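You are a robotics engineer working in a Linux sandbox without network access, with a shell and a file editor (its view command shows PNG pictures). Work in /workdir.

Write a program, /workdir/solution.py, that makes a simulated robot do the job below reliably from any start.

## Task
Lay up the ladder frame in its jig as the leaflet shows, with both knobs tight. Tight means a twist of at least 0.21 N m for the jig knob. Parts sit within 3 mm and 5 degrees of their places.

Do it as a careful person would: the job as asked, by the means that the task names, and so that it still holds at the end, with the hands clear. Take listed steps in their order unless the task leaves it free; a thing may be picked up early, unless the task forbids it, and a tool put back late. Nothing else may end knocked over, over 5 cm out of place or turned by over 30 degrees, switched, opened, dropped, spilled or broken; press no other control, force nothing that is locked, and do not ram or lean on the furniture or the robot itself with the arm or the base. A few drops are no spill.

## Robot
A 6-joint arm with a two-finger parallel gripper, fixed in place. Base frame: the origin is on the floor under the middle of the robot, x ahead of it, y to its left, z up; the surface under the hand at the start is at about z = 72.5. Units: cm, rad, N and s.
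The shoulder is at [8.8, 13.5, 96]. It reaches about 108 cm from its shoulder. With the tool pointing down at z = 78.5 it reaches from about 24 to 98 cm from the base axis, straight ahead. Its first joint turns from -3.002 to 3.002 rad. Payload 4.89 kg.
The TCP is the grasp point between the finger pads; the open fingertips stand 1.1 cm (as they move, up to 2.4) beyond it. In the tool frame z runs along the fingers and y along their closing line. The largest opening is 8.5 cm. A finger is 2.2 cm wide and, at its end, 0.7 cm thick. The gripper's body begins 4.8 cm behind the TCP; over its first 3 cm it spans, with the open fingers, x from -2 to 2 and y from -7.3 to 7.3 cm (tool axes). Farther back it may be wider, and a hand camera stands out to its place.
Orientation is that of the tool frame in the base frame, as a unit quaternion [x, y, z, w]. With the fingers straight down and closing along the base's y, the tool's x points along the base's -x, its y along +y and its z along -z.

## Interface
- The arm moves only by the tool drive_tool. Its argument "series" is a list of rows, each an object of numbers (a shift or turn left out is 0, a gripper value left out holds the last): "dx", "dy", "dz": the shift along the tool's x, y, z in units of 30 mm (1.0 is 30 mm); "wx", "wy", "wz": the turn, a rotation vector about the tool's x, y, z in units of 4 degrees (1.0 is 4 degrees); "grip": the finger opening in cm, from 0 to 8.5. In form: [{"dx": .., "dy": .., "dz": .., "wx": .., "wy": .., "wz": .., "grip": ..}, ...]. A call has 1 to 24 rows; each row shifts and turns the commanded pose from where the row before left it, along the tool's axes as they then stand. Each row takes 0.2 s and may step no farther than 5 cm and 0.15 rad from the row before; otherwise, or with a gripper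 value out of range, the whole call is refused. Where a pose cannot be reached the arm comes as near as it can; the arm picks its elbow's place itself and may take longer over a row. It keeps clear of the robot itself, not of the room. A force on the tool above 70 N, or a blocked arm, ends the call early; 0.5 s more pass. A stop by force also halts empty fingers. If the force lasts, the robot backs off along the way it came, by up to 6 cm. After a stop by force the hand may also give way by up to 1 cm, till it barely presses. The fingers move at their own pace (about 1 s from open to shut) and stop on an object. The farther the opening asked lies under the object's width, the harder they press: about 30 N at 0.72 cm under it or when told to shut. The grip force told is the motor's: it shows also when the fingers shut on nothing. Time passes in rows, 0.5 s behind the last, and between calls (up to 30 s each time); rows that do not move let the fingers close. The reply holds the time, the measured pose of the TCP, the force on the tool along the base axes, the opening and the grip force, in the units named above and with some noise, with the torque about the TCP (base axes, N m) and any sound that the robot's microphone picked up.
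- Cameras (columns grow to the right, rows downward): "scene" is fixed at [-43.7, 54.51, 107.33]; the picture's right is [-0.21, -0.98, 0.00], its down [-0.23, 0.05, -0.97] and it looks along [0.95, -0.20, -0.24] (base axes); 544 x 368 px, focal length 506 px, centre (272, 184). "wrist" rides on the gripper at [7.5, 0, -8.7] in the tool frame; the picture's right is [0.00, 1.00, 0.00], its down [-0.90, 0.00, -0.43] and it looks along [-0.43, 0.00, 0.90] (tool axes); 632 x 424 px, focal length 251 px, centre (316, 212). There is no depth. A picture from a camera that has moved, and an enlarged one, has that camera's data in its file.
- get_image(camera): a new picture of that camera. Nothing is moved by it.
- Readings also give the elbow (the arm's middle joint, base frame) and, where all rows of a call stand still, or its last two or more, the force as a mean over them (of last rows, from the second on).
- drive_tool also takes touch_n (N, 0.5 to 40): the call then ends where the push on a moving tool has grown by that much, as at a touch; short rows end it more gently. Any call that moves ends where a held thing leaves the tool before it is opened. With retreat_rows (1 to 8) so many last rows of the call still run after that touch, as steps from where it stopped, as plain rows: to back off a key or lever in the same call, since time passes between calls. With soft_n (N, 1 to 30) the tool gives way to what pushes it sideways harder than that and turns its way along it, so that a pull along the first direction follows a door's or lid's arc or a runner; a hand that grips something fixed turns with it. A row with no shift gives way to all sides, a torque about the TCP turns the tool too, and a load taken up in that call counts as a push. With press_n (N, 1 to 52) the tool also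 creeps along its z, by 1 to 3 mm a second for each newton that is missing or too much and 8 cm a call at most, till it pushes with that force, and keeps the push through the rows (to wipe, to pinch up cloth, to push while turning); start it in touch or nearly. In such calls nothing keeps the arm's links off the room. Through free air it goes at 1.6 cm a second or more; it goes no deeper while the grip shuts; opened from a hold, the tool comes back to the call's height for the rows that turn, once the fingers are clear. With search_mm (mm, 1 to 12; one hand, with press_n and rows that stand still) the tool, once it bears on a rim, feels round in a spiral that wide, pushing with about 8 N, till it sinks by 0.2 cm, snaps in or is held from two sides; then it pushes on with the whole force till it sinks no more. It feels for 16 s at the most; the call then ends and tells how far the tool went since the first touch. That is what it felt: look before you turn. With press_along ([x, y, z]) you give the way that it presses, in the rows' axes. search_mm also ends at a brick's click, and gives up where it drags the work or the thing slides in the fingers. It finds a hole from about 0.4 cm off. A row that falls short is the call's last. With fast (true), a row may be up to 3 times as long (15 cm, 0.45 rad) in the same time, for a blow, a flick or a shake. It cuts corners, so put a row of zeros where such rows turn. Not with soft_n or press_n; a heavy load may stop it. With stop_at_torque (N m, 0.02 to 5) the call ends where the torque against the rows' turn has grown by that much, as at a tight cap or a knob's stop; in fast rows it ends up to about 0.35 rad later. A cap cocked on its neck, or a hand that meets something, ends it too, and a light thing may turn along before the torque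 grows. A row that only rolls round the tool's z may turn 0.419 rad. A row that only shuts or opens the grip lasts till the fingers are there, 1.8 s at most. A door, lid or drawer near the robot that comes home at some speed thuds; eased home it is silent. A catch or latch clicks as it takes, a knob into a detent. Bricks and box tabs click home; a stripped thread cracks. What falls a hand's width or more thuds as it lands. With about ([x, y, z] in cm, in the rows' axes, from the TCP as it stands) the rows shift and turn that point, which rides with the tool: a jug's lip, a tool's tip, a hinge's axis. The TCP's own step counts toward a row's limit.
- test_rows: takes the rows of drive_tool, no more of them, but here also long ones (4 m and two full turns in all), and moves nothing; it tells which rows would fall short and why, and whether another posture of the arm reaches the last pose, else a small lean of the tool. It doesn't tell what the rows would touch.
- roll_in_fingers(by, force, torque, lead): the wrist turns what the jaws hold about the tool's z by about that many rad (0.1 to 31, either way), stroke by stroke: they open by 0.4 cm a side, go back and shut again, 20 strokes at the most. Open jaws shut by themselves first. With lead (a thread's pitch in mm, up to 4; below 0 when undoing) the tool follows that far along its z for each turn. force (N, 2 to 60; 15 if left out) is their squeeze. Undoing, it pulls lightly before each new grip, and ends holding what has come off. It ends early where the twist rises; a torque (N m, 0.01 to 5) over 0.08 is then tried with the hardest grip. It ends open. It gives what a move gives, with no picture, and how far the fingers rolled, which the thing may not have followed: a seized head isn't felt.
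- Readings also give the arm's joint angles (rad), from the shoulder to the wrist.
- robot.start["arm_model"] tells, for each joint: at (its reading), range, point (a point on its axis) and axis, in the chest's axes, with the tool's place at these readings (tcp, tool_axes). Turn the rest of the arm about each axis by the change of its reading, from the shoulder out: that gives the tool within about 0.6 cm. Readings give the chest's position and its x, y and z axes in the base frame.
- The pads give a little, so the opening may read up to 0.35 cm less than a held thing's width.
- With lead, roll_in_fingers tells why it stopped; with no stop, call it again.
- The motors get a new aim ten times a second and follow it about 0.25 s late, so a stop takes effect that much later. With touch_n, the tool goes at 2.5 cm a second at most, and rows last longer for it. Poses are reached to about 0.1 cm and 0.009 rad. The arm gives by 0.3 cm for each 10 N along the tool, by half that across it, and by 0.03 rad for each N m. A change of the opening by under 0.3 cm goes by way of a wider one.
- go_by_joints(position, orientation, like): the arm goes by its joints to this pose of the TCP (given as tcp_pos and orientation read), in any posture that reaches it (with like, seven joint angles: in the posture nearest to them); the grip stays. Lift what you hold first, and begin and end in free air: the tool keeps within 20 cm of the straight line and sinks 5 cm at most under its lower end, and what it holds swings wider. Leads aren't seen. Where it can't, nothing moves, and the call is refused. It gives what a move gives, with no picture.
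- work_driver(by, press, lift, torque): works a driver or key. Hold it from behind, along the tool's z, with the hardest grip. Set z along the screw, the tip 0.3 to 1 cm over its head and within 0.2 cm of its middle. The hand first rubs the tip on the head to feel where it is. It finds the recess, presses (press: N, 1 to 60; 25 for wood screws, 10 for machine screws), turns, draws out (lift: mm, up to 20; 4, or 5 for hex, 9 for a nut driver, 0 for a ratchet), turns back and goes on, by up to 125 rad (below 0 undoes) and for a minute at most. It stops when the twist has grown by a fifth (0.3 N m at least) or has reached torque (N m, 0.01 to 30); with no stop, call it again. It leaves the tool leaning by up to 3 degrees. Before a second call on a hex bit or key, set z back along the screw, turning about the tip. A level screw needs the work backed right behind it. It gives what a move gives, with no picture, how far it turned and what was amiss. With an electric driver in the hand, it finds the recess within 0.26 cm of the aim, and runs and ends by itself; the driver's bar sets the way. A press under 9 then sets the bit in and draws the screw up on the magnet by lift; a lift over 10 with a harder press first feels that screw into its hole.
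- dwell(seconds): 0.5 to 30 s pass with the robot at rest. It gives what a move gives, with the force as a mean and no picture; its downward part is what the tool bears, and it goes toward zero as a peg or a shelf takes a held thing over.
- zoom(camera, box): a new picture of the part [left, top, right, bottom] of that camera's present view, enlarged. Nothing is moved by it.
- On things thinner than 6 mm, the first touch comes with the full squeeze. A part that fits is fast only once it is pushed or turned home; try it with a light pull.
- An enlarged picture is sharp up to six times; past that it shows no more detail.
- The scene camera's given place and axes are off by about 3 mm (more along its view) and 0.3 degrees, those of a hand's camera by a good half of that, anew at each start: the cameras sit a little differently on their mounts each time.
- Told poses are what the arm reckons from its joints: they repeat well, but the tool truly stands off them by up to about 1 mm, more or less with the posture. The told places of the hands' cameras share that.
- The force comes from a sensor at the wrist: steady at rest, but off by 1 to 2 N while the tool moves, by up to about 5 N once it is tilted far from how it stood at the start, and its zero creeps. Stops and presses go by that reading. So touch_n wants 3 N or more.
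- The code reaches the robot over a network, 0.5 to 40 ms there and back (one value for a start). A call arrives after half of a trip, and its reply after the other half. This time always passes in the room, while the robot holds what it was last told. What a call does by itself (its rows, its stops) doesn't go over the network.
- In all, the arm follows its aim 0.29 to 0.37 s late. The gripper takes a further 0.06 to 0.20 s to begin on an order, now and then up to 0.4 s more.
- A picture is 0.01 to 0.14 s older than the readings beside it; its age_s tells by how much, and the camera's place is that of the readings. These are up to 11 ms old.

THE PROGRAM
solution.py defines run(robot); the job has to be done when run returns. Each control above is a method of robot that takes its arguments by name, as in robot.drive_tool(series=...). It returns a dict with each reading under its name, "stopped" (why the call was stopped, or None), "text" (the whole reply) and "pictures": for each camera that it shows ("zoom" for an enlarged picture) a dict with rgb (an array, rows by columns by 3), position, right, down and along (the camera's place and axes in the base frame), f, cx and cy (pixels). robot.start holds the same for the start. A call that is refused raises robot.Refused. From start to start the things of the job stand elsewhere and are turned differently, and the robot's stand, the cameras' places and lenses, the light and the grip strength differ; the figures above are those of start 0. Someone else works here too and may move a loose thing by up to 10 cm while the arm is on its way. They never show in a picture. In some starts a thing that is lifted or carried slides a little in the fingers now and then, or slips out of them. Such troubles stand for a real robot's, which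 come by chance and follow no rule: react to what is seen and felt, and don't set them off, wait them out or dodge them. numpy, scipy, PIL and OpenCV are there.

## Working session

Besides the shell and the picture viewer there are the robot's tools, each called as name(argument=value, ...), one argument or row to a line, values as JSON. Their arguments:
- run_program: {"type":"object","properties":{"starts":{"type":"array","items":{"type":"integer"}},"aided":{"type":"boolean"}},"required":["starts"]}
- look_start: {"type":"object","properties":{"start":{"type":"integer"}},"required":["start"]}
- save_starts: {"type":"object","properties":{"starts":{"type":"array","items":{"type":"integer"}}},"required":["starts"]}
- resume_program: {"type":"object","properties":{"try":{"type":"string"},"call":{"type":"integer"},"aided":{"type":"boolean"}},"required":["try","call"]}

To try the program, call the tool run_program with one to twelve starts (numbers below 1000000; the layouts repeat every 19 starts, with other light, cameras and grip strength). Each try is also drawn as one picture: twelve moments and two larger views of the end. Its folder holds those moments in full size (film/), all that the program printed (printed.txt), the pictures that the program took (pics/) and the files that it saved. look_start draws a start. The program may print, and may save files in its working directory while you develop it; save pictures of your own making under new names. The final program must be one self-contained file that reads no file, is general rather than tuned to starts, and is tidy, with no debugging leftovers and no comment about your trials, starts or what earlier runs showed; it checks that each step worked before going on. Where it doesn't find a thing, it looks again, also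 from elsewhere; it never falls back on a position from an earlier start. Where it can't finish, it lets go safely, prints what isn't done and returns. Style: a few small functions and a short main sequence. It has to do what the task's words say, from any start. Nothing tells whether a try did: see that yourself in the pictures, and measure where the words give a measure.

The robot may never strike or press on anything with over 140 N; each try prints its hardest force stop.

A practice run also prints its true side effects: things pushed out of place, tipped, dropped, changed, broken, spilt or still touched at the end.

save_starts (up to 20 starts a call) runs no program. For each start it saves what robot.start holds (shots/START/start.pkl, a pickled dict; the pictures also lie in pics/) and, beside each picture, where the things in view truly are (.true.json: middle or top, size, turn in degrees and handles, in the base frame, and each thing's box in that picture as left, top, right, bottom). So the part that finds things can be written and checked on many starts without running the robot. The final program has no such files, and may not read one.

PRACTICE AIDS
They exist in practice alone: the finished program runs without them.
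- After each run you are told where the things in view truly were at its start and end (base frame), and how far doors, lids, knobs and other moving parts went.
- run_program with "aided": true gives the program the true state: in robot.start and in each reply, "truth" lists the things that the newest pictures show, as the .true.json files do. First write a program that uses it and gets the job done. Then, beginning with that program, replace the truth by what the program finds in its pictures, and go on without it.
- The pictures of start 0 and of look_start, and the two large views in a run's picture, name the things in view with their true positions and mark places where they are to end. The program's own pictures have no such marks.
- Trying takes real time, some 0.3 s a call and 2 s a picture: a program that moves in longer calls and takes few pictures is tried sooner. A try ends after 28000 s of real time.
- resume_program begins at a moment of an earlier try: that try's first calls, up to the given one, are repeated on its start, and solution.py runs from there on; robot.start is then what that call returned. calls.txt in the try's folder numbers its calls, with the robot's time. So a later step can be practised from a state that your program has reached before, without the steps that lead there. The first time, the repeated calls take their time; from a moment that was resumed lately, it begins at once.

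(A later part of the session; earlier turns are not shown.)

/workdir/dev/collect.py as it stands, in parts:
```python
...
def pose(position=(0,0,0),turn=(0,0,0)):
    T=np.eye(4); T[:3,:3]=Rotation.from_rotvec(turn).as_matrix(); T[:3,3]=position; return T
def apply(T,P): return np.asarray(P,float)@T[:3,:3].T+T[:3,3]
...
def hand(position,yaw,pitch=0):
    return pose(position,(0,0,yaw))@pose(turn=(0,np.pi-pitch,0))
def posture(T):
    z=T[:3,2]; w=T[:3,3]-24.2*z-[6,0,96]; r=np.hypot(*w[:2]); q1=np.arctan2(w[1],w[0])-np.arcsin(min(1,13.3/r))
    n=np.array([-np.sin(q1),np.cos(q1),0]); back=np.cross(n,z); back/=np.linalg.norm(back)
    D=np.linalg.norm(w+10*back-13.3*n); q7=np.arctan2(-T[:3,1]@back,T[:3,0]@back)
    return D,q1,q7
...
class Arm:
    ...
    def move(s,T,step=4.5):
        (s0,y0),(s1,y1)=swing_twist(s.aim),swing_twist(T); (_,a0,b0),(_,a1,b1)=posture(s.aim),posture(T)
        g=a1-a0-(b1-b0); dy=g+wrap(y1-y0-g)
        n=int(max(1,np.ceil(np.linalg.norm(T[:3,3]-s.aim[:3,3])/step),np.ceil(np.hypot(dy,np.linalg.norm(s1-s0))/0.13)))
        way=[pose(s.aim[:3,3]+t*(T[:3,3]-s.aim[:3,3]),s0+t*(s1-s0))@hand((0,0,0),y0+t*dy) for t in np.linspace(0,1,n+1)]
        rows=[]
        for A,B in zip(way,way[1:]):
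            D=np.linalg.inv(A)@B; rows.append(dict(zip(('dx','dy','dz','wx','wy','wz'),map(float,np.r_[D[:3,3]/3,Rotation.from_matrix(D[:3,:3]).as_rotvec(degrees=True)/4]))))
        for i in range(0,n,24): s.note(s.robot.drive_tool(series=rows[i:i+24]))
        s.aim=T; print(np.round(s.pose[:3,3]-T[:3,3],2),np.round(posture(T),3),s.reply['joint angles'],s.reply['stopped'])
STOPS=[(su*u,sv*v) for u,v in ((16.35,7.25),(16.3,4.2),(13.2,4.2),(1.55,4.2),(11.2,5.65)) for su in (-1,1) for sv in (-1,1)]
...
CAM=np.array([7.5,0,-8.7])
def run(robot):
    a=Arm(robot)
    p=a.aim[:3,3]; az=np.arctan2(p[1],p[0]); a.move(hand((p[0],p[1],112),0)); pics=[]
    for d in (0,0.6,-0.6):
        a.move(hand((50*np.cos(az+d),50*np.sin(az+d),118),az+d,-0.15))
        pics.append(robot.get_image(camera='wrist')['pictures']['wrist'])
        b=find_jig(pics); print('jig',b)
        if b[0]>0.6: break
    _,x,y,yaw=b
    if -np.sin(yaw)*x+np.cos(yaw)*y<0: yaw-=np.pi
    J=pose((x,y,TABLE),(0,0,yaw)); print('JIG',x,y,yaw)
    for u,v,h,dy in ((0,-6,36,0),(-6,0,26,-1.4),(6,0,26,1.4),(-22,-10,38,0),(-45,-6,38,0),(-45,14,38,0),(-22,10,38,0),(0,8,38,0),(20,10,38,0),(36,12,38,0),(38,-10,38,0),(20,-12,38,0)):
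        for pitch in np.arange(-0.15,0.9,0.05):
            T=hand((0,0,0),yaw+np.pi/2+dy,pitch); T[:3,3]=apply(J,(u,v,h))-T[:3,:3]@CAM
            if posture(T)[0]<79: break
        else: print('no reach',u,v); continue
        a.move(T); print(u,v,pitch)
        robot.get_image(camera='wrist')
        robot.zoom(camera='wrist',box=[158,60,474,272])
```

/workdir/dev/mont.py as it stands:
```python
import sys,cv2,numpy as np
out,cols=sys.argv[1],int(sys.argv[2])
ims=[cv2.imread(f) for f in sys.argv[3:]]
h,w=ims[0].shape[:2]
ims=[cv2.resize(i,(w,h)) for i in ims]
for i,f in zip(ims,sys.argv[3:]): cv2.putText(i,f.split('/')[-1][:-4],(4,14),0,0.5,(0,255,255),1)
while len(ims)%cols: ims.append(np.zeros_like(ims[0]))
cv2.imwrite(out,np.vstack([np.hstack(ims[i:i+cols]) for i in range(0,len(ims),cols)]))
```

run_program(
  starts=[1,4],
)

```text
start 1: the program ran to its end; ended at 34 s after 39 calls; force stops 0; side effects: none; picture: runs/008_start1/film.png
truly, at the start (base frame, cm): jig pin middle [82.7, 13.5, 75.2], turned -9.0 degrees; flanged bush middle [76.7, 37.1, 74.3], turned 23.0 degrees; jig pin middle [46.9, 16.9, 76.4], turned -4.0 degrees; flanged bush middle [52.7, 17.5, 74.3], turned -62.0 degrees; jig pin middle [45.4, 12.6, 75.2], turned 75.0 degrees; flanged bush middle [74.4, 17.2, 74.3], turned 133.0 degrees; jig pin middle [61.3, 0.9, 75.2], turned -34.0 degrees; flanged bush middle [89.2, 28.4, 74.3], turned 19.0 degrees; side rail middle [29.7, 55.9, 73.7], turned 45.0 degrees; slotted end tube middle [9.8, 63.3, 73.7], turned 34.0 degrees; lifting lug middle [71.1, 24.4, 76.2], turned -45.0 degrees; bridge clamp middle [28.5, 36.3, 73.1], turned -39.0 degrees; side rail middle [27.8, 63.6, 73.7], turned 52.0 degrees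; slotted end tube middle [25.2, 84.3, 73.7], turned -129.0 degrees; lifting lug middle [74.2, 27.6, 76.2], turned -45.0 degrees; bridge clamp middle [42.4, 21.6, 73.1], turned -44.0 degrees
truly, at the end (base frame, cm): jig pin middle [82.7, 13.5, 75.2], turned -9.0 degrees; flanged bush middle [76.7, 37.1, 74.3], turned 23.0 degrees; jig pin middle [46.9, 16.9, 76.4], turned -4.0 degrees; flanged bush middle [52.7, 17.5, 74.3], turned -62.0 degrees; jig pin middle [45.4, 12.6, 75.2], turned 75.0 degrees; flanged bush middle [74.4, 17.2, 74.3], turned 133.0 degrees; jig pin middle [61.3, 0.9, 75.2], turned -34.0 degrees; flanged bush middle [89.2, 28.4, 74.3], turned 19.0 degrees; side rail middle [29.7, 55.9, 73.7], turned 45.0 degrees; slotted end tube middle [9.8, 63.3, 73.7], turned 34.0 degrees; lifting lug middle [71.1, 24.4, 76.2], turned -45.0 degrees; bridge clamp middle [28.5, 36.3, 73.1], turned -39.0 degrees; side rail middle [27.8, 63.6, 73.7], turned 52.0 degrees; slotted end tube middle [25.2, 84.3, 73.7], turned -129.0 degrees; lifting lug middle [74.2, 27.6, 76.2], turned -45.0 degrees; bridge clamp middle [42.4, 21.6, 73.1], turned -44.0 degrees
[ 0.    0.04 -0.04] [58.878 -0.435 -0.435] [-0.436, 0.091, 0.0, 1.536, 1.627, 1.571, -0.436] None
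[-0.01 -0.02  0.02] [59.441 -0.474 -0.301] [-0.478, -0.073, 0.0, 1.517, 1.306, 1.614, -0.307] None
jig (np.float32(0.7717571), np.float64(48.0), np.float64(40.5), np.float64(2.3736477827122884))
JIG 48.0 40.5 -0.7679448708775047
[-0.02  0.05  0.05] [58.028  0.553 -0.247] [0.552, 0.321, 0.0, 1.564, 1.742, 1.607, -0.244] None
0 -6 -0.15
[0.01 0.03 0.03] [51.784  0.486  1.078] [0.485, 0.391, 0.0, 1.772, 2.093, 1.438, 1.077] None
-6 0 -0.15
[ 0.04 -0.04  0.03] [51.272  0.604 -1.599] [0.602, 0.396, 0.0, 1.785, 2.185, 1.723, -1.6] None
6 0 -0.15
[ 0.03 -0.02 -0.01] [58.422  0.915  0.111] [0.915, 0.291, 0.0, 1.55, 1.695, 1.557, 0.112] None
-22 -10 -0.15
[ 0.07 -0.04  0.05] [71.03   1.231  0.424] [1.229, 0.639, 0.0, 1.033, 1.534, 1.513, 0.424] None
-45 -6 -0.15
[ 0.12 -0.01 -0.05] [78.91   1.18   0.342] [1.176, 0.962, 0.0, 0.525, 1.908, 1.73, 0.342] None
-45 14 0.45000000000000007
[ 0.07 -0.04  0.02] [75.821  0.887  0.083] [0.885, 0.791, 0.0, 0.773, 1.419, 1.557, 0.08] None
-22 10 -0.15
[ 0.09 -0.    0.02] [71.665  0.6   -0.201] [0.597, 0.656, 0.0, 1.005, 1.517, 1.599, -0.204] None
0 8 -0.15
[0.05 0.02 0.02] [76.272  0.362 -0.436] [0.361, 0.813, 0.0, 0.737, 1.417, 1.634, -0.438] None
20 10 -0.15
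[0.01 0.04 0.01] [78.581  0.171 -0.622] [0.169, 0.92, 0.0, 0.552, 1.632, 1.45, -0.625] None
36 12 0.20000000000000004
[ 0.06  0.04 -0.04] [ 6.637e+01  9.000e-03 -7.880e-01] [0.007, 0.513, 0.0, 1.246, 1.653, 1.676, -0.792] None
38 -10 -0.15
[0.   0.01 0.05] [57.275  0.205 -0.593] [0.202, 0.265, 0.0, 1.592, 1.735, 1.655, -0.597] None
20 -12 -0.15

start 4: the program ran to its end; ended at 36 s after 39 calls; force stops 0; side effects: none; picture: runs/008_start4/film.png
truly, at the start (base frame, cm): jig pin middle [73.8, 4.1, 75.2], turned 21.0 degrees; flanged bush middle [41.6, 35.2, 74.3], turned 172.0 degrees; jig pin middle [84.0, 36.3, 75.2], turned -47.0 degrees; flanged bush middle [70.6, 27.2, 74.3], turned 51.0 degrees; jig pin middle [78.3, 35.3, 75.2], turned -11.0 degrees; flanged bush middle [73.9, -2.3, 74.3], turned 112.0 degrees; jig pin middle [58.0, 12.5, 73.5], turned 43.0 degrees; flanged bush middle [52.6, 12.2, 74.3], turned -51.0 degrees; side rail middle [37.9, 57.6, 73.7], turned 40.0 degrees; slotted end tube middle [20.3, 62.7, 73.7], turned -172.0 degrees; lifting lug middle [78.1, 24.4, 76.2], turned -45.0 degrees; bridge clamp middle [33.2, 34.1, 73.1], turned -46.0 degrees; side rail middle [30.3, 59.2, 73.7], turned 45.0 degrees; slotted end tube middle [35.6, 80.8, 73.7], turned -128.0 degrees; lifting lug middle [81.3, 27.6, 76.2], turned -45.0 degrees; bridge clamp middle [50.3, 21.8, 73.1], turned -49.0 degrees
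truly, at the end (base frame, cm): jig pin middle [73.8, 4.1, 75.2], turned 21.0 degrees; flanged bush middle [41.6, 35.2, 74.3], turned 172.0 degrees; jig pin middle [84.0, 36.3, 75.2], turned -47.0 degrees; flanged bush middle [70.6, 27.2, 74.3], turned 51.0 degrees; jig pin middle [78.3, 35.3, 75.2], turned -11.0 degrees; flanged bush middle [73.9, -2.3, 74.3], turned 112.0 degrees; jig pin middle [58.0, 12.5, 73.5], turned 43.0 degrees; flanged bush middle [52.6, 12.2, 74.3], turned -51.0 degrees; side rail middle [37.9, 57.6, 73.7], turned 40.0 degrees; slotted end tube middle [20.3, 62.7, 73.7], turned -172.0 degrees; lifting lug middle [78.1, 24.4, 76.2], turned -45.0 degrees; bridge clamp middle [33.2, 34.1, 73.1], turned -46.0 degrees; side rail middle [30.3, 59.2, 73.7], turned 45.0 degrees; slotted end tube middle [35.6, 80.8, 73.7], turned -128.0 degrees; lifting lug middle [81.3, 27.6, 76.2], turned -45.0 degrees; bridge clamp middle [50.3, 21.8, 73.1], turned -49.0 degrees
[ 0.    0.03 -0.02] [49.401 -0.579 -0.579] [-0.581, -0.251, 0.0, 1.847, 1.597, 1.571, -0.581] None
[0.01 0.03 0.06] [59.476 -0.526 -0.306] [-0.527, -0.07, 0.0, 1.513, 1.302, 1.618, -0.304] None
jig (np.float32(0.7405688), np.float64(55.0), np.float64(41.0), np.float64(2.3387411976724017))
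JIG 55.0 41.0 -0.8028514559173914
[ 0.09 -0.08  0.01] [63.032  0.503 -0.262] [0.501, 0.45, 0.0, 1.381, 1.688, 1.614, -0.265] None
0 -6 -0.15
[0.04 0.03 0.  ] [57.272  0.441  1.068] [0.44, 0.51, 0.0, 1.587, 2.023, 1.442, 1.066] None
-6 0 -0.15
[ 0.05 -0.04 -0.02] [56.525  0.549 -1.62 ] [0.546, 0.506, 0.0, 1.616, 2.131, 1.719, -1.625] None
6 0 -0.15
[ 0.08 -0.01  0.02] [62.369  0.833  0.064] [0.833, 0.396, 0.0, 1.407, 1.656, 1.567, 0.07] None
-22 -10 -0.15
[ 0.06 -0.06  0.  ] [74.022  1.138  0.366] [1.136, 0.733, 0.0, 0.874, 1.466, 1.52, 0.367] None
-45 -6 -0.15
[ 0.09 -0.07 -0.02] [78.442  1.115  0.259] [1.114, 0.983, 0.0, 0.565, 2.264, 1.806, 0.26] None
-45 14 0.75
[ 0.1  -0.04  0.04] [7.8762e+01 8.1800e-01 5.0000e-02] [0.815, 0.913, 0.0, 0.553, 1.422, 1.564, 0.045] None
-22 10 -0.04999999999999999
[ 0.13 -0.14  0.04] [76.777  0.548 -0.217] [0.545, 0.833, 0.0, 0.696, 1.382, 1.604, -0.222] None
0 8 -0.15
[0.07 0.06 0.02] [78.942  0.313 -0.454] [0.312, 0.939, 0.0, 0.508, 1.489, 1.55, -0.459] None
20 10 0.05000000000000002
[0.   0.01 0.01] [78.493  0.102 -0.575] [0.101, 0.955, 0.0, 0.557, 2.002, 1.213, -0.581] None
36 12 0.6
[ 0.09 -0.03  0.04] [ 7.1769e+01  2.0000e-03 -7.6000e-01] [0.0, 0.663, 0.0, 1.002, 1.562, 1.672, -0.763] None
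38 -10 -0.15
[ 0.19 -0.07 -0.04] [62.55   0.186 -0.577] [0.182, 0.407, 0.0, 1.398, 1.682, 1.653, -0.579] None
20 -12 -0.15
```

```bash
cd /workdir; ls runs; diff dev/collect.py solution.py && echo same; python3 dev/mont.py /tmp/a.png 3 $(ls runs/008_start4/pics/*wrist.png | tail -12)
```

```text
002_start0
003_start0
004_start0
005_start0
006_start0
007_start0
008_start1
008_start4
same
```

View /tmp/a.png

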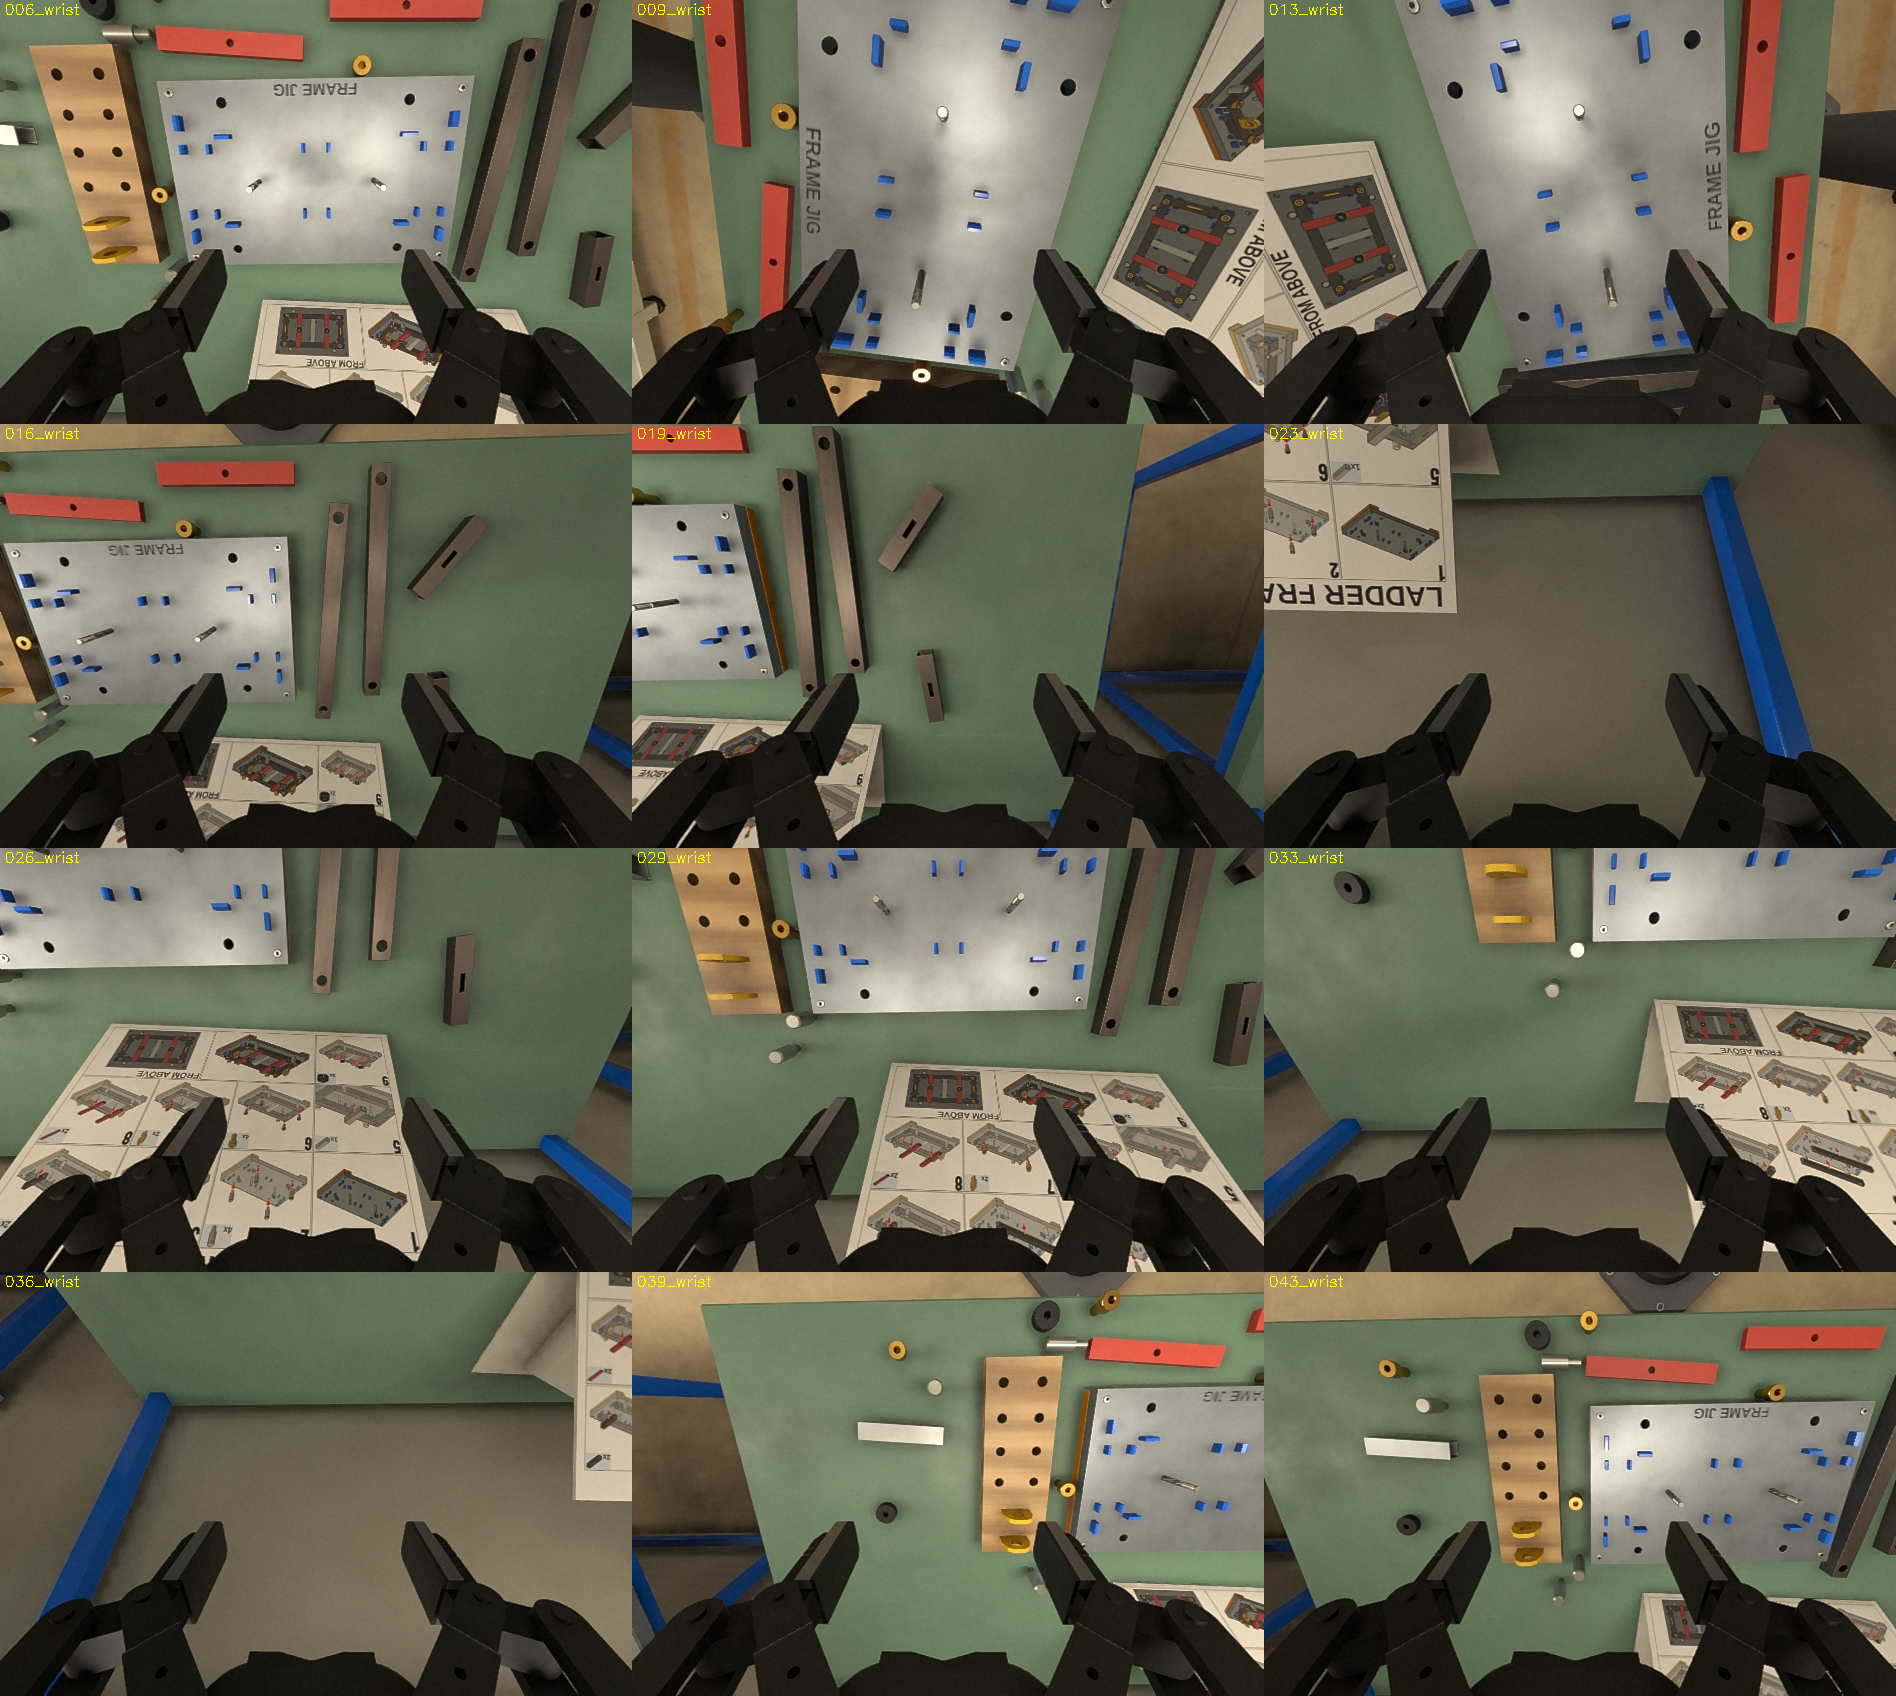

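```bash
cd /workdir/dev; python3 - <<'EOF'
s=open('collect.py').read()
s=s.replace("s.aim=T; print(np.round(s.pose[:3,3]-T[:3,3],2),np.round(posture(T),3),s.reply['joint angles'],s.reply['stopped'])","s.aim=T")
s=s.replace("print('jig',b)","pass")
i=s.index("    for u,v,h,dy in")
s=s[:i]+"""    for u,v,h,dy in ((0,0,36,0),(-4,0,30,-1.4),(4,0,30,1.4),(-22,-10,36,0),(-45,-6,36,0),(-45,16,36,None),(-22,14,36,None),(0,12,36,0),(20,16,36,None),(38,16,36,None),(38,-8,36,0),(20,-12,36,0),(0,-14,36,0)):
        X=apply(J,(u,v,0))
        for pitch in np.arange(-0.2,0.9,0.05):
            T=hand((0,0,0),np.arctan2(X[1],X[0]) if dy is None else yaw+np.pi/2+dy,pitch); T[:3,3]=X-T[:3,:3]@(CAM+h*np.array([-0.24,0,0.97]))
            if posture(T)[0]<79: break
        else: print('no reach',u,v); continue
        a.move(T)
        robot.get_image(camera='wrist')
        robot.zoom(camera='wrist',box=[158,50,474,262])
"""
open('collect.py','w').write(s)
EOF
cp collect.py ../solution.py
```

```text
(no output)
```

run_program(
  starts=[0,1,2,3,4,5,6,7,8,9],
)

```text
start 0: the program ran to its end; ended at 38 s after 42 calls; force stops 0; side effects: none; picture: runs/009_start0/film.png
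truly, at the start (base frame, cm): jig pin middle [83.7, -10.1, 75.2], turned 90.0 degrees; flanged bush middle [91.9, 19.8, 74.3], turned 36.0 degrees; jig pin middle [40.9, 17.7, 76.4], turned -141.0 degrees; flanged bush middle [79.8, 27.0, 74.3], turned 153.0 degrees; jig pin middle [83.1, -1.6, 75.2], turned -2.0 degrees; flanged bush middle [58.8, 0.9, 73.4], turned 59.0 degrees; jig pin middle [51.2, 8.3, 76.4], turned -49.0 degrees; flanged bush middle [101.5, 11.1, 74.3], turned 18.0 degrees; side rail middle [36.8, 41.7, 73.7], turned 45.0 degrees; slotted end tube middle [19.2, 47.2, 73.7], turned 15.0 degrees; lifting lug middle [77.0, 10.2, 76.2], turned -41.0 degrees; bridge clamp middle [35.5, 23.4, 73.1], turned -47.0 degrees; side rail middle [33.6, 48.1, 73.7], turned 51.0 degrees; slotted end tube middle [29.2, 65.9, 73.7], turned -171.0 degrees; lifting lug middle [79.9, 13.6, 76.2], turned -41.0 degrees; bridge clamp middle [51.6, 8.6, 73.1], turned -63.0 degrees
truly, at the end (base frame, cm): jig pin middle [83.7, -10.1, 75.2], turned 90.0 degrees; flanged bush middle [91.9, 19.8, 74.3], turned 36.0 degrees; jig pin middle [40.9, 17.7, 76.4], turned -141.0 degrees; flanged bush middle [79.8, 27.0, 74.3], turned 153.0 degrees; jig pin middle [83.1, -1.6, 75.2], turned -2.0 degrees; flanged bush middle [58.8, 0.9, 73.4], turned 59.0 degrees; jig pin middle [51.2, 8.3, 76.4], turned -49.0 degrees; flanged bush middle [101.5, 11.1, 74.3], turned 18.0 degrees; side rail middle [36.8, 41.7, 73.7], turned 45.0 degrees; slotted end tube middle [19.2, 47.2, 73.7], turned 15.0 degrees; lifting lug middle [77.0, 10.2, 76.2], turned -41.0 degrees; bridge clamp middle [35.5, 23.4, 73.1], turned -47.0 degrees; side rail middle [33.6, 48.1, 73.7], turned 51.0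 degrees; slotted end tube middle [29.2, 65.9, 73.7], turned -171.0 degrees; lifting lug middle [79.9, 13.6, 76.2], turned -41.0 degrees; bridge clamp middle [51.6, 8.6, 73.1], turned -63.0 degrees
JIG 55.0 26.5 -0.8028514559173914

start 1: the program ran to its end; ended at 34 s after 42 calls; force stops 0; side effects: none; picture: runs/009_start1/film.png
truly, at the start (base frame, cm): jig pin middle [82.7, 13.5, 75.2], turned -9.0 degrees; flanged bush middle [76.7, 37.1, 74.3], turned 23.0 degrees; jig pin middle [46.9, 16.9, 76.4], turned -4.0 degrees; flanged bush middle [52.7, 17.5, 74.3], turned -62.0 degrees; jig pin middle [45.4, 12.6, 75.2], turned 75.0 degrees; flanged bush middle [74.4, 17.2, 74.3], turned 133.0 degrees; jig pin middle [61.3, 0.9, 75.2], turned -34.0 degrees; flanged bush middle [89.2, 28.4, 74.3], turned 19.0 degrees; side rail middle [29.7, 55.9, 73.7], turned 45.0 degrees; slotted end tube middle [9.8, 63.3, 73.7], turned 34.0 degrees; lifting lug middle [71.1, 24.4, 76.2], turned -45.0 degrees; bridge clamp middle [28.5, 36.3, 73.1], turned -39.0 degrees; side rail middle [27.8, 63.6, 73.7], turned 52.0 degrees; slotted end tube middle [25.2, 84.3, 73.7], turned -129.0 degrees; lifting lug middle [74.2, 27.6, 76.2], turned -45.0 degrees; bridge clamp middle [42.4, 21.6, 73.1], turned -44.0 degrees
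truly, at the end (base frame, cm): jig pin middle [82.7, 13.5, 75.2], turned -9.0 degrees; flanged bush middle [76.7, 37.1, 74.3], turned 23.0 degrees; jig pin middle [46.9, 16.9, 76.4], turned -4.0 degrees; flanged bush middle [52.7, 17.5, 74.3], turned -62.0 degrees; jig pin middle [45.4, 12.6, 75.2], turned 75.0 degrees; flanged bush middle [74.4, 17.2, 74.3], turned 133.0 degrees; jig pin middle [61.3, 0.9, 75.2], turned -34.0 degrees; flanged bush middle [89.2, 28.4, 74.3], turned 19.0 degrees; side rail middle [29.7, 55.9, 73.7], turned 45.0 degrees; slotted end tube middle [9.8, 63.3, 73.7], turned 34.0 degrees; lifting lug middle [71.1, 24.4, 76.2], turned -45.0 degrees; bridge clamp middle [28.5, 36.3, 73.1], turned -39.0 degrees; side rail middle [27.8, 63.6, 73.7], turned 52.0 degrees; slotted end tube middle [25.2, 84.3, 73.7], turned -129.0 degrees; lifting lug middle [74.2, 27.6, 76.2], turned -45.0 degrees; bridge clamp middle [42.4, 21.6, 73.1], turned -44.0 degrees
JIG 48.0 40.5 -0.7679448708775047

start 2: the program ran to its end; ended at 33 s after 42 calls; force stops 0; side effects: none; picture: runs/009_start2/film.png
truly, at the start (base frame, cm): jig pin middle [83.9, 3.5, 75.2], turned 119.0 degrees; flanged bush middle [81.8, 38.9, 74.3], turned -51.0 degrees; jig pin middle [60.5, 8.3, 75.2], turned -22.0 degrees; flanged bush middle [73.7, -0.3, 74.3], turned -49.0 degrees; jig pin middle [60.3, 16.8, 75.2], turned -55.0 degrees; flanged bush middle [91.6, 29.8, 74.3], turned 59.0 degrees; jig pin middle [70.1, 24.7, 75.2], turned 70.0 degrees; flanged bush middle [79.9, -3.9, 74.3], turned 35.0 degrees; side rail middle [35.0, 53.7, 73.7], turned 40.0 degrees; slotted end tube middle [26.3, 65.3, 73.7], turned 38.0 degrees;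 lifting lug middle [78.1, 24.4, 76.2], turned -45.0 degrees; bridge clamp middle [11.4, 66.3, 73.1], turned 54.0 degrees; side rail middle [32.4, 61.6, 73.7], turned 43.0 degrees; slotted end tube middle [36.8, 79.8, 73.7], turned 71.0 degrees; lifting lug middle [81.3, 27.6, 76.2], turned -45.0 degrees; bridge clamp middle [47.7, 22.5, 73.1], turned -58.0 degrees
truly, at the end (base frame, cm): jig pin middle [83.9, 3.5, 75.2], turned 119.0 degrees; flanged bush middle [81.8, 38.9, 74.3], turned -51.0 degrees; jig pin middle [60.5, 8.3, 75.2], turned -22.0 degrees; flanged bush middle [73.7, -0.3, 74.3], turned -49.0 degrees; jig pin middle [60.3, 16.8, 75.2], turned -55.0 degrees; flanged bush middle [91.6, 29.8, 74.3], turned 59.0 degrees; jig pin middle [70.1, 24.7, 75.2], turned 70.0 degrees; flanged bush middle [79.9, -3.9, 74.3], turned 35.0 degrees; side rail middle [35.0, 53.7, 73.7], turned 40.0 degrees; slotted end tube middle [26.3, 65.3, 73.7], turned 38.0 degrees; lifting lug middle [78.1, 24.4, 76.2], turned -45.0 degrees; bridge clamp middle [11.4, 66.3, 73.1], turned 54.0 degrees; side rail middle [32.4, 61.6, 73.7], turned 43.0 degrees; slotted end tube middle [36.8, 79.8, 73.7], turned 71.0 degrees; lifting lug middle [81.3, 27.6, 76.2], turned -45.0 degrees; bridge clamp middle [47.7, 22.5, 73.1], turned -58.0 degrees
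JIG 54.5 41.0 -0.7679448708775047

start 3: the program ran to its end; ended at 33 s after 42 calls; force stops 0; side effects: none; picture: runs/009_start3/film.png
truly, at the start (base frame, cm): jig pin middle [39.0, 27.4, 75.2], turned 77.0 degrees; flanged bush middle [84.2, 43.0, 74.3], turned -98.0 degrees; jig pin middle [54.2, 16.4, 76.4], turned -30.0 degrees; flanged bush middle [93.0, 14.7, 74.3], turned 91.0 degrees; jig pin middle [71.9, 18.4, 75.2], turned 123.0 degrees; flanged bush middle [80.3, 39.1, 74.3], turned -88.0 degrees; jig pin middle [93.3, 3.5, 75.2], turned 104.0 degrees; flanged bush middle [79.4, 28.3, 74.3], turned 47.0 degrees; side rail middle [40.3, 52.3, 73.7], turned 45.0 degrees; slotted end tube middle [18.3, 63.2, 73.7], turned 44.0 degrees; lifting lug middle [85.2, 23.4, 76.2], turned -44.0 degrees; bridge clamp middle [39.9, 34.8, 73.1], turned -51.0 degrees; side rail middle [37.4, 57.6, 73.7], turned 40.0 degrees; slotted end tube middle [37.0, 83.0, 73.7], turned -38.0 degrees; lifting lug middle [88.4, 26.6, 76.2], turned -44.0 degrees; bridge clamp middle [54.0, 17.2, 73.1], turned -57.0 degrees
truly, at the end (base frame, cm): jig pin middle [39.0, 27.4, 75.2], turned 77.0 degrees; flanged bush middle [84.2, 43.0, 74.3], turned -98.0 degrees; jig pin middle [54.2, 16.4, 76.4], turned -30.0 degrees; flanged bush middle [93.0, 14.7, 74.3], turned 91.0 degrees; jig pin middle [71.9, 18.4, 75.2], turned 123.0 degrees; flanged bush middle [80.3, 39.1, 74.3], turned -88.0 degrees; jig pin middle [93.3, 3.5, 75.2], turned 104.0 degrees; flanged bush middle [79.4, 28.3, 74.3], turned 47.0 degrees; side rail middle [40.3, 52.3, 73.7], turned 45.0 degrees; slotted end tube middle [18.3, 63.2, 73.7], turned 44.0 degrees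; lifting lug middle [85.2, 23.4, 76.2], turned -44.0 degrees; bridge clamp middle [39.9, 34.8, 73.1], turned -51.0 degrees; side rail middle [37.4, 57.6, 73.7], turned 40.0 degrees; slotted end tube middle [37.0, 83.0, 73.7], turned -38.0 degrees; lifting lug middle [88.4, 26.6, 76.2], turned -44.0 degrees; bridge clamp middle [54.0, 17.2, 73.1], turned -57.0 degrees
JIG 58.0 37.5 -0.8028514559173914

start 4: the program ran to its end; ended at 36 s after 42 calls; force stops 0; side effects: none; picture: runs/009_start4/film.png
truly, at the start (base frame, cm): jig pin middle [73.8, 4.1, 75.2], turned 21.0 degrees; flanged bush middle [41.6, 35.2, 74.3], turned 172.0 degrees; jig pin middle [84.0, 36.3, 75.2], turned -47.0 degrees; flanged bush middle [70.6, 27.2, 74.3], turned 51.0 degrees; jig pin middle [78.3, 35.3, 75.2], turned -11.0 degrees; flanged bush middle [73.9, -2.3, 74.3], turned 112.0 degrees; jig pin middle [58.0, 12.5, 73.5], turned 43.0 degrees; flanged bush middle [52.6, 12.2, 74.3], turned -51.0 degrees; side rail middle [37.9, 57.6, 73.7], turned 40.0 degrees; slotted end tube middle [20.3, 62.7, 73.7], turned -172.0 degrees; lifting lug middle [78.1, 24.4, 76.2], turned -45.0 degrees; bridge clamp middle [33.2, 34.1, 73.1], turned -46.0 degrees; side rail middle [30.3, 59.2, 73.7], turned 45.0 degrees; slotted end tube middle [35.6, 80.8, 73.7], turned -128.0 degrees; lifting lug middle [81.3, 27.6, 76.2], turned -45.0 degrees; bridge clamp middle [50.3, 21.8, 73.1], turned -49.0 degrees
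truly, at the end (base frame, cm): jig pin middle [73.8, 4.1, 75.2], turned 21.0 degrees; flanged bush middle [41.6, 35.2, 74.3], turned 172.0 degrees; jig pin middle [84.0, 36.3, 75.2], turned -47.0 degrees; flanged bush middle [70.6, 27.2, 74.3], turned 51.0 degrees; jig pin middle [78.3, 35.3, 75.2], turned -11.0 degrees; flanged bush middle [73.9, -2.3, 74.3], turned 112.0 degrees; jig pin middle [58.0, 12.5, 73.5], turned 43.0 degrees; flanged bush middle [52.6, 12.2, 74.3], turned -51.0 degrees; side rail middle [37.9, 57.6, 73.7], turned 40.0 degrees; slotted end tube middle [20.3, 62.7, 73.7], turned -172.0 degrees; lifting lug middle [78.1, 24.4, 76.2], turned -45.0 degrees; bridge clamp middle [33.2, 34.1, 73.1], turned -46.0 degrees; side rail middle [30.3, 59.2, 73.7], turned 45.0 degrees; slotted end tube middle [35.6, 80.8, 73.7], turned -128.0 degrees; lifting lug middle [81.3, 27.6, 76.2], turned -45.0 degrees; bridge clamp middle [50.3, 21.8, 73.1], turned -49.0 degrees
JIG 55.0 41.0 -0.8028514559173914

start 5: the program ran to its end; ended at 34 s after 42 calls; force stops 0; side effects: none; picture: runs/009_start5/film.png
truly, at the start (base frame, cm): jig pin middle [75.1, 5.2, 75.2], turned -179.0 degrees; flanged bush middle [77.8, 38.3, 74.3], turned 154.0 degrees; jig pin middle [87.5, 0.3, 75.2], turned 159.0 degrees; flanged bush middle [66.3, -0.9, 74.3], turned 22.0 degrees; jig pin middle [72.2, 44.2, 75.2], turned 148.0 degrees; flanged bush middle [102.6, 21.7, 74.3], turned 151.0 degrees; jig pin middle [62.4, 8.8, 75.2], turned -94.0 degrees; flanged bush middle [66.1, 16.1, 74.3], turned 49.0 degrees; side rail middle [44.2, 54.5, 73.7], turned 46.0 degrees; slotted end tube middle [20.4, 56.2, 73.7], turned -31.0 degrees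; lifting lug middle [81.7, 20.9, 76.2], turned -45.0 degrees; bridge clamp middle [40.1, 33.4, 73.1], turned -38.0 degrees; side rail middle [40.5, 58.5, 73.7], turned 46.0 degrees; slotted end tube middle [29.7, 71.5, 73.7], turned 109.0 degrees; lifting lug middle [84.9, 24.0, 76.2], turned -45.0 degrees; bridge clamp middle [53.4, 19.3, 73.1], turned -40.0 degrees
truly, at the end (base frame, cm): jig pin middle [75.1, 5.2, 75.2], turned -179.0 degrees; flanged bush middle [77.8, 38.3, 74.3], turned 154.0 degrees; jig pin middle [87.5, 0.3, 75.2], turned 159.0 degrees; flanged bush middle [66.3, -0.9, 74.3], turned 22.0 degrees; jig pin middle [72.2, 44.2, 75.2], turned 148.0 degrees; flanged bush middle [102.6, 21.7, 74.3], turned 151.0 degrees; jig pin middle [62.4, 8.8, 75.2], turned -94.0 degrees; flanged bush middle [66.1, 16.1, 74.3], turned 49.0 degrees; side rail middle [44.2, 54.5, 73.7], turned 46.0 degrees; slotted end tube middle [20.4, 56.2, 73.7], turned -31.0 degrees; lifting lug middle [81.7, 20.9, 76.2], turned -45.0 degrees; bridge clamp middle [40.1, 33.4, 73.1], turned -38.0 degrees; side rail middle [40.5, 58.5, 73.7], turned 46.0 degrees; slotted end tube middle [29.7, 71.5, 73.7], turned 109.0 degrees; lifting lug middle [84.9, 24.0, 76.2], turned -45.0 degrees; bridge clamp middle [53.4, 19.3, 73.1], turned -40.0 degrees
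JIG 58.5 37.0 -0.8028514559173914

start 6: the program ran to its end; ended at 34 s after 42 calls; force stops 0; side effects: none; picture: runs/009_start6/film.png
truly, at the start (base frame, cm): jig pin middle [71.7, 3.5, 75.2], turned 146.0 degrees; flanged bush middle [42.4, 27.5, 74.3], turned -146.0 degrees; jig pin middle [51.1, 12.8, 75.2], turned -70.0 degrees; flanged bush middle [77.7, 41.1, 74.3], turned 133.0 degrees; jig pin middle [74.3, 33.9, 75.2], turned 48.0 degrees; flanged bush middle [29.0, 30.0, 74.3], turned -50.0 degrees; jig pin middle [38.3, 19.2, 75.2], turned 70.0 degrees; flanged bush middle [77.7, 0.9, 74.3], turned 141.0 degrees; side rail middle [28.0, 53.9, 73.7], turned 46.0 degrees; slotted end tube middle [5.5, 67.8, 73.7], turned 92.0 degrees; lifting lug middle [71.1, 24.4, 76.2], turned -45.0 degrees; bridge clamp middle [30.8, 37.1, 73.1], turned -33.0 degrees; side rail middle [28.9, 65.5, 73.7], turned 51.0 degrees; slotted end tube middle [22.5, 78.0, 73.7], turned 94.0 degrees; lifting lug middle [74.2, 27.6, 76.2], turned -45.0 degrees; bridge clamp middle [43.3, 20.6, 73.1], turned -45.0 degrees
truly, at the end (base frame, cm): jig pin middle [71.7, 3.5, 75.2], turned 146.0 degrees; flanged bush middle [42.4, 27.5, 74.3], turned -146.0 degrees; jig pin middle [51.1, 12.8, 75.2], turned -70.0 degrees; flanged bush middle [77.7, 41.1, 74.3], turned 133.0 degrees; jig pin middle [74.3, 33.9, 75.2], turned 48.0 degrees; flanged bush middle [29.0, 30.0, 74.3], turned -50.0 degrees; jig pin middle [38.3, 19.2, 75.2], turned 70.0 degrees; flanged bush middle [77.7, 0.9, 74.3], turned 141.0 degrees; side rail middle [28.0, 53.9, 73.7], turned 46.0 degrees; slotted end tube middle [5.5, 67.8, 73.7], turned 92.0 degrees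; lifting lug middle [71.1, 24.4, 76.2], turned -45.0 degrees; bridge clamp middle [30.8, 37.1, 73.1], turned -33.0 degrees; side rail middle [28.9, 65.5, 73.7], turned 51.0 degrees; slotted end tube middle [22.5, 78.0, 73.7], turned 94.0 degrees; lifting lug middle [74.2, 27.6, 76.2], turned -45.0 degrees; bridge clamp middle [43.3, 20.6, 73.1], turned -45.0 degrees
JIG 48.0 40.5 -0.7679448708775047

start 7: the program ran to its end; ended at 35 s after 42 calls; force stops 0; side effects: none; picture: runs/009_start7/film.png
truly, at the start (base frame, cm): jig pin middle [60.5, 7.1, 75.2], turned 108.0 degrees; flanged bush middle [87.5, 14.5, 74.3], turned -109.0 degrees; jig pin middle [67.1, -2.3, 75.2], turned 154.0 degrees; flanged bush middle [80.5, 5.6, 74.3], turned -108.0 degrees; jig pin middle [66.4, 15.6, 75.2], turned -142.0 degrees; flanged bush middle [70.2, 18.3, 74.3], turned 103.0 degrees; jig pin middle [50.0, 21.4, 75.2], turned -16.0 degrees; flanged bush middle [84.1, 8.9, 74.3], turned -132.0 degrees; side rail middle [41.3, 54.7, 73.7], turned 43.0 degrees; slotted end tube middle [21.0, 58.1, 73.7], turned 12.0 degrees; lifting lug middle [81.7, 20.9, 76.2], turned -45.0 degrees; bridge clamp middle [37.2, 31.4, 73.1], turned -47.0 degrees; side rail middle [34.4, 57.4, 73.7], turned 51.0 degrees; slotted end tube middle [37.3, 76.8, 73.7], turned 164.0 degrees; lifting lug middle [84.9, 24.0, 76.2], turned -45.0 degrees; bridge clamp middle [54.0, 19.3, 73.1], turned -55.0 degrees
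truly, at the end (base frame, cm): jig pin middle [60.5, 7.1, 75.2], turned 108.0 degrees; flanged bush middle [87.5, 14.5, 74.3], turned -109.0 degrees; jig pin middle [67.1, -2.3, 75.2], turned 154.0 degrees; flanged bush middle [80.5, 5.6, 74.3], turned -108.0 degrees; jig pin middle [66.4, 15.6, 75.2], turned -142.0 degrees; flanged bush middle [70.2, 18.3, 74.3], turned 103.0 degrees; jig pin middle [50.0, 21.4, 75.2], turned -16.0 degrees; flanged bush middle [84.1, 8.9, 74.3], turned -132.0 degrees; side rail middle [41.3, 54.7, 73.7], turned 43.0 degrees; slotted end tube middle [21.0, 58.1, 73.7], turned 12.0 degrees; lifting lug middle [81.7, 20.9, 76.2], turned -45.0 degrees; bridge clamp middle [37.2, 31.4, 73.1], turned -47.0 degrees; side rail middle [34.4, 57.4, 73.7], turned 51.0 degrees; slotted end tube middle [37.3, 76.8, 73.7], turned 164.0 degrees; lifting lug middle [84.9, 24.0, 76.2], turned -45.0 degrees; bridge clamp middle [54.0, 19.3, 73.1], turned -55.0 degrees
JIG 58.5 37.5 -0.7679448708775047

start 8: the program ran to its end; ended at 36 s after 42 calls; force stops 0; side effects: none; picture: runs/009_start8/film.png
truly, at the start (base frame, cm): jig pin middle [43.2, 31.4, 75.2], turned 86.0 degrees; flanged bush middle [88.1, 19.7, 74.3], turned 166.0 degrees; jig pin middle [58.2, 12.5, 75.2], turned -36.0 degrees; flanged bush middle [71.3, 49.7, 74.4], turned 147.0 degrees; jig pin middle [51.1, 24.6, 76.4], turned -162.0 degrees; flanged bush middle [94.5, 13.6, 74.3], turned 45.0 degrees; jig pin middle [74.2, 31.5, 73.5], turned 118.0 degrees; flanged bush middle [86.4, 39.6, 74.3], turned 92.0 degrees; side rail middle [40.1, 60.1, 73.7], turned 42.0 degrees; slotted end tube middle [20.1, 71.2, 73.7], turned 6.0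 degrees; lifting lug middle [81.7, 27.9, 76.2], turned -45.0 degrees; bridge clamp middle [37.2, 38.7, 73.1], turned 113.0 degrees; side rail middle [33.6, 64.7, 73.7], turned 45.0 degrees; slotted end tube middle [39.6, 83.8, 73.7], turned 89.0 degrees; lifting lug middle [84.9, 31.1, 76.2], turned -45.0 degrees; bridge clamp middle [53.3, 21.0, 73.1], turned -48.0 degrees
truly, at the end (base frame, cm): jig pin middle [43.2, 31.4, 75.2], turned 86.0 degrees; flanged bush middle [88.1, 19.7, 74.3], turned 166.0 degrees; jig pin middle [58.2, 12.5, 75.2], turned -36.0 degrees; flanged bush middle [71.3, 49.7, 74.4], turned 147.0 degrees; jig pin middle [51.1, 24.6, 76.4], turned -162.0 degrees; flanged bush middle [94.5, 13.6, 74.3], turned 45.0 degrees; jig pin middle [74.2, 31.5, 73.5], turned 118.0 degrees; flanged bush middle [86.4, 39.6, 74.3], turned 92.0 degrees; side rail middle [40.1, 60.1, 73.7], turned 42.0 degrees; slotted end tube middle [20.1, 71.2, 73.7], turned 6.0 degrees; lifting lug middle [81.7, 27.9, 76.2], turned -45.0 degrees; bridge clamp middle [37.2, 38.7, 73.1], turned 113.0 degrees; side rail middle [33.6, 64.7, 73.7], turned 45.0 degrees; slotted end tube middle [39.6, 83.8, 73.7], turned 89.0 degrees; lifting lug middle [84.9, 31.1, 76.2], turned -45.0 degrees; bridge clamp middle [53.3, 21.0, 73.1], turned -48.0 degrees
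JIG 58.5 44.0 -0.7679448708775047

start 9: the program ran to its end; ended at 36 s after 42 calls; force stops 0; side effects: none; picture: runs/009_start9/film.png
truly, at the start (base frame, cm): jig pin middle [54.5, 11.4, 75.2], turned 76.0 degrees; flanged bush middle [54.0, 21.9, 73.4], turned -171.0 degrees; jig pin middle [50.3, 14.8, 75.2], turned -66.0 degrees; flanged bush middle [79.3, 0.4, 74.3], turned -14.0 degrees; jig pin middle [62.5, 19.7, 75.2], turned -159.0 degrees; flanged bush middle [62.5, 5.3, 74.3], turned -66.0 degrees; jig pin middle [67.2, 0.6, 75.2], turned -112.0 degrees; flanged bush middle [77.7, 40.9, 74.3], turned -124.0 degrees; side rail middle [59.7, 60.5, 73.7], turned -45.0 degrees; slotted end tube middle [12.3, 61.5, 73.7], turned -1.0 degrees; lifting lug middle [78.1, 24.4, 76.2], turned -45.0 degrees; bridge clamp middle [23.7, 46.9, 73.1], turned -51.0 degrees; side rail middle [34.7, 66.1, 73.7], turned 41.0 degrees; slotted end tube middle [40.2, 82.6, 73.7], turned -127.0 degrees; lifting lug middle [81.3, 27.6, 76.2], turned -45.0 degrees; bridge clamp middle [50.3, 20.6, 73.1], turned -45.0 degrees
truly, at the end (base frame, cm): jig pin middle [54.5, 11.4, 75.2], turned 76.0 degrees; flanged bush middle [54.0, 21.9, 73.4], turned -171.0 degrees; jig pin middle [50.3, 14.8, 75.2], turned -66.0 degrees; flanged bush middle [79.3, 0.4, 74.3], turned -14.0 degrees; jig pin middle [62.5, 19.7, 75.2], turned -159.0 degrees; flanged bush middle [62.5, 5.3, 74.3], turned -66.0 degrees; jig pin middle [67.2, 0.6, 75.2], turned -112.0 degrees; flanged bush middle [77.7, 40.9, 74.3], turned -124.0 degrees; side rail middle [59.7, 60.5, 73.7], turned -45.0 degrees; slotted end tube middle [12.3, 61.5, 73.7], turned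 -1.0 degrees; lifting lug middle [78.1, 24.4, 76.2], turned -45.0 degrees; bridge clamp middle [23.7, 46.9, 73.1], turned -51.0 degrees; side rail middle [34.7, 66.1, 73.7], turned 41.0 degrees; slotted end tube middle [40.2, 82.6, 73.7], turned -127.0 degrees; lifting lug middle [81.3, 27.6, 76.2], turned -45.0 degrees; bridge clamp middle [50.3, 20.6, 73.1], turned -45.0 degrees
JIG 54.5 40.5 -0.7679448708775047
```

```bash
cd /workdir
ls runs
```

```text
002_start0
003_start0
004_start0
005_start0
006_start0
007_start0
008_start1
008_start4
009_start0
009_start1
009_start2
009_start3
009_start4
009_start5
009_start6
009_start7
009_start8
009_start9
```

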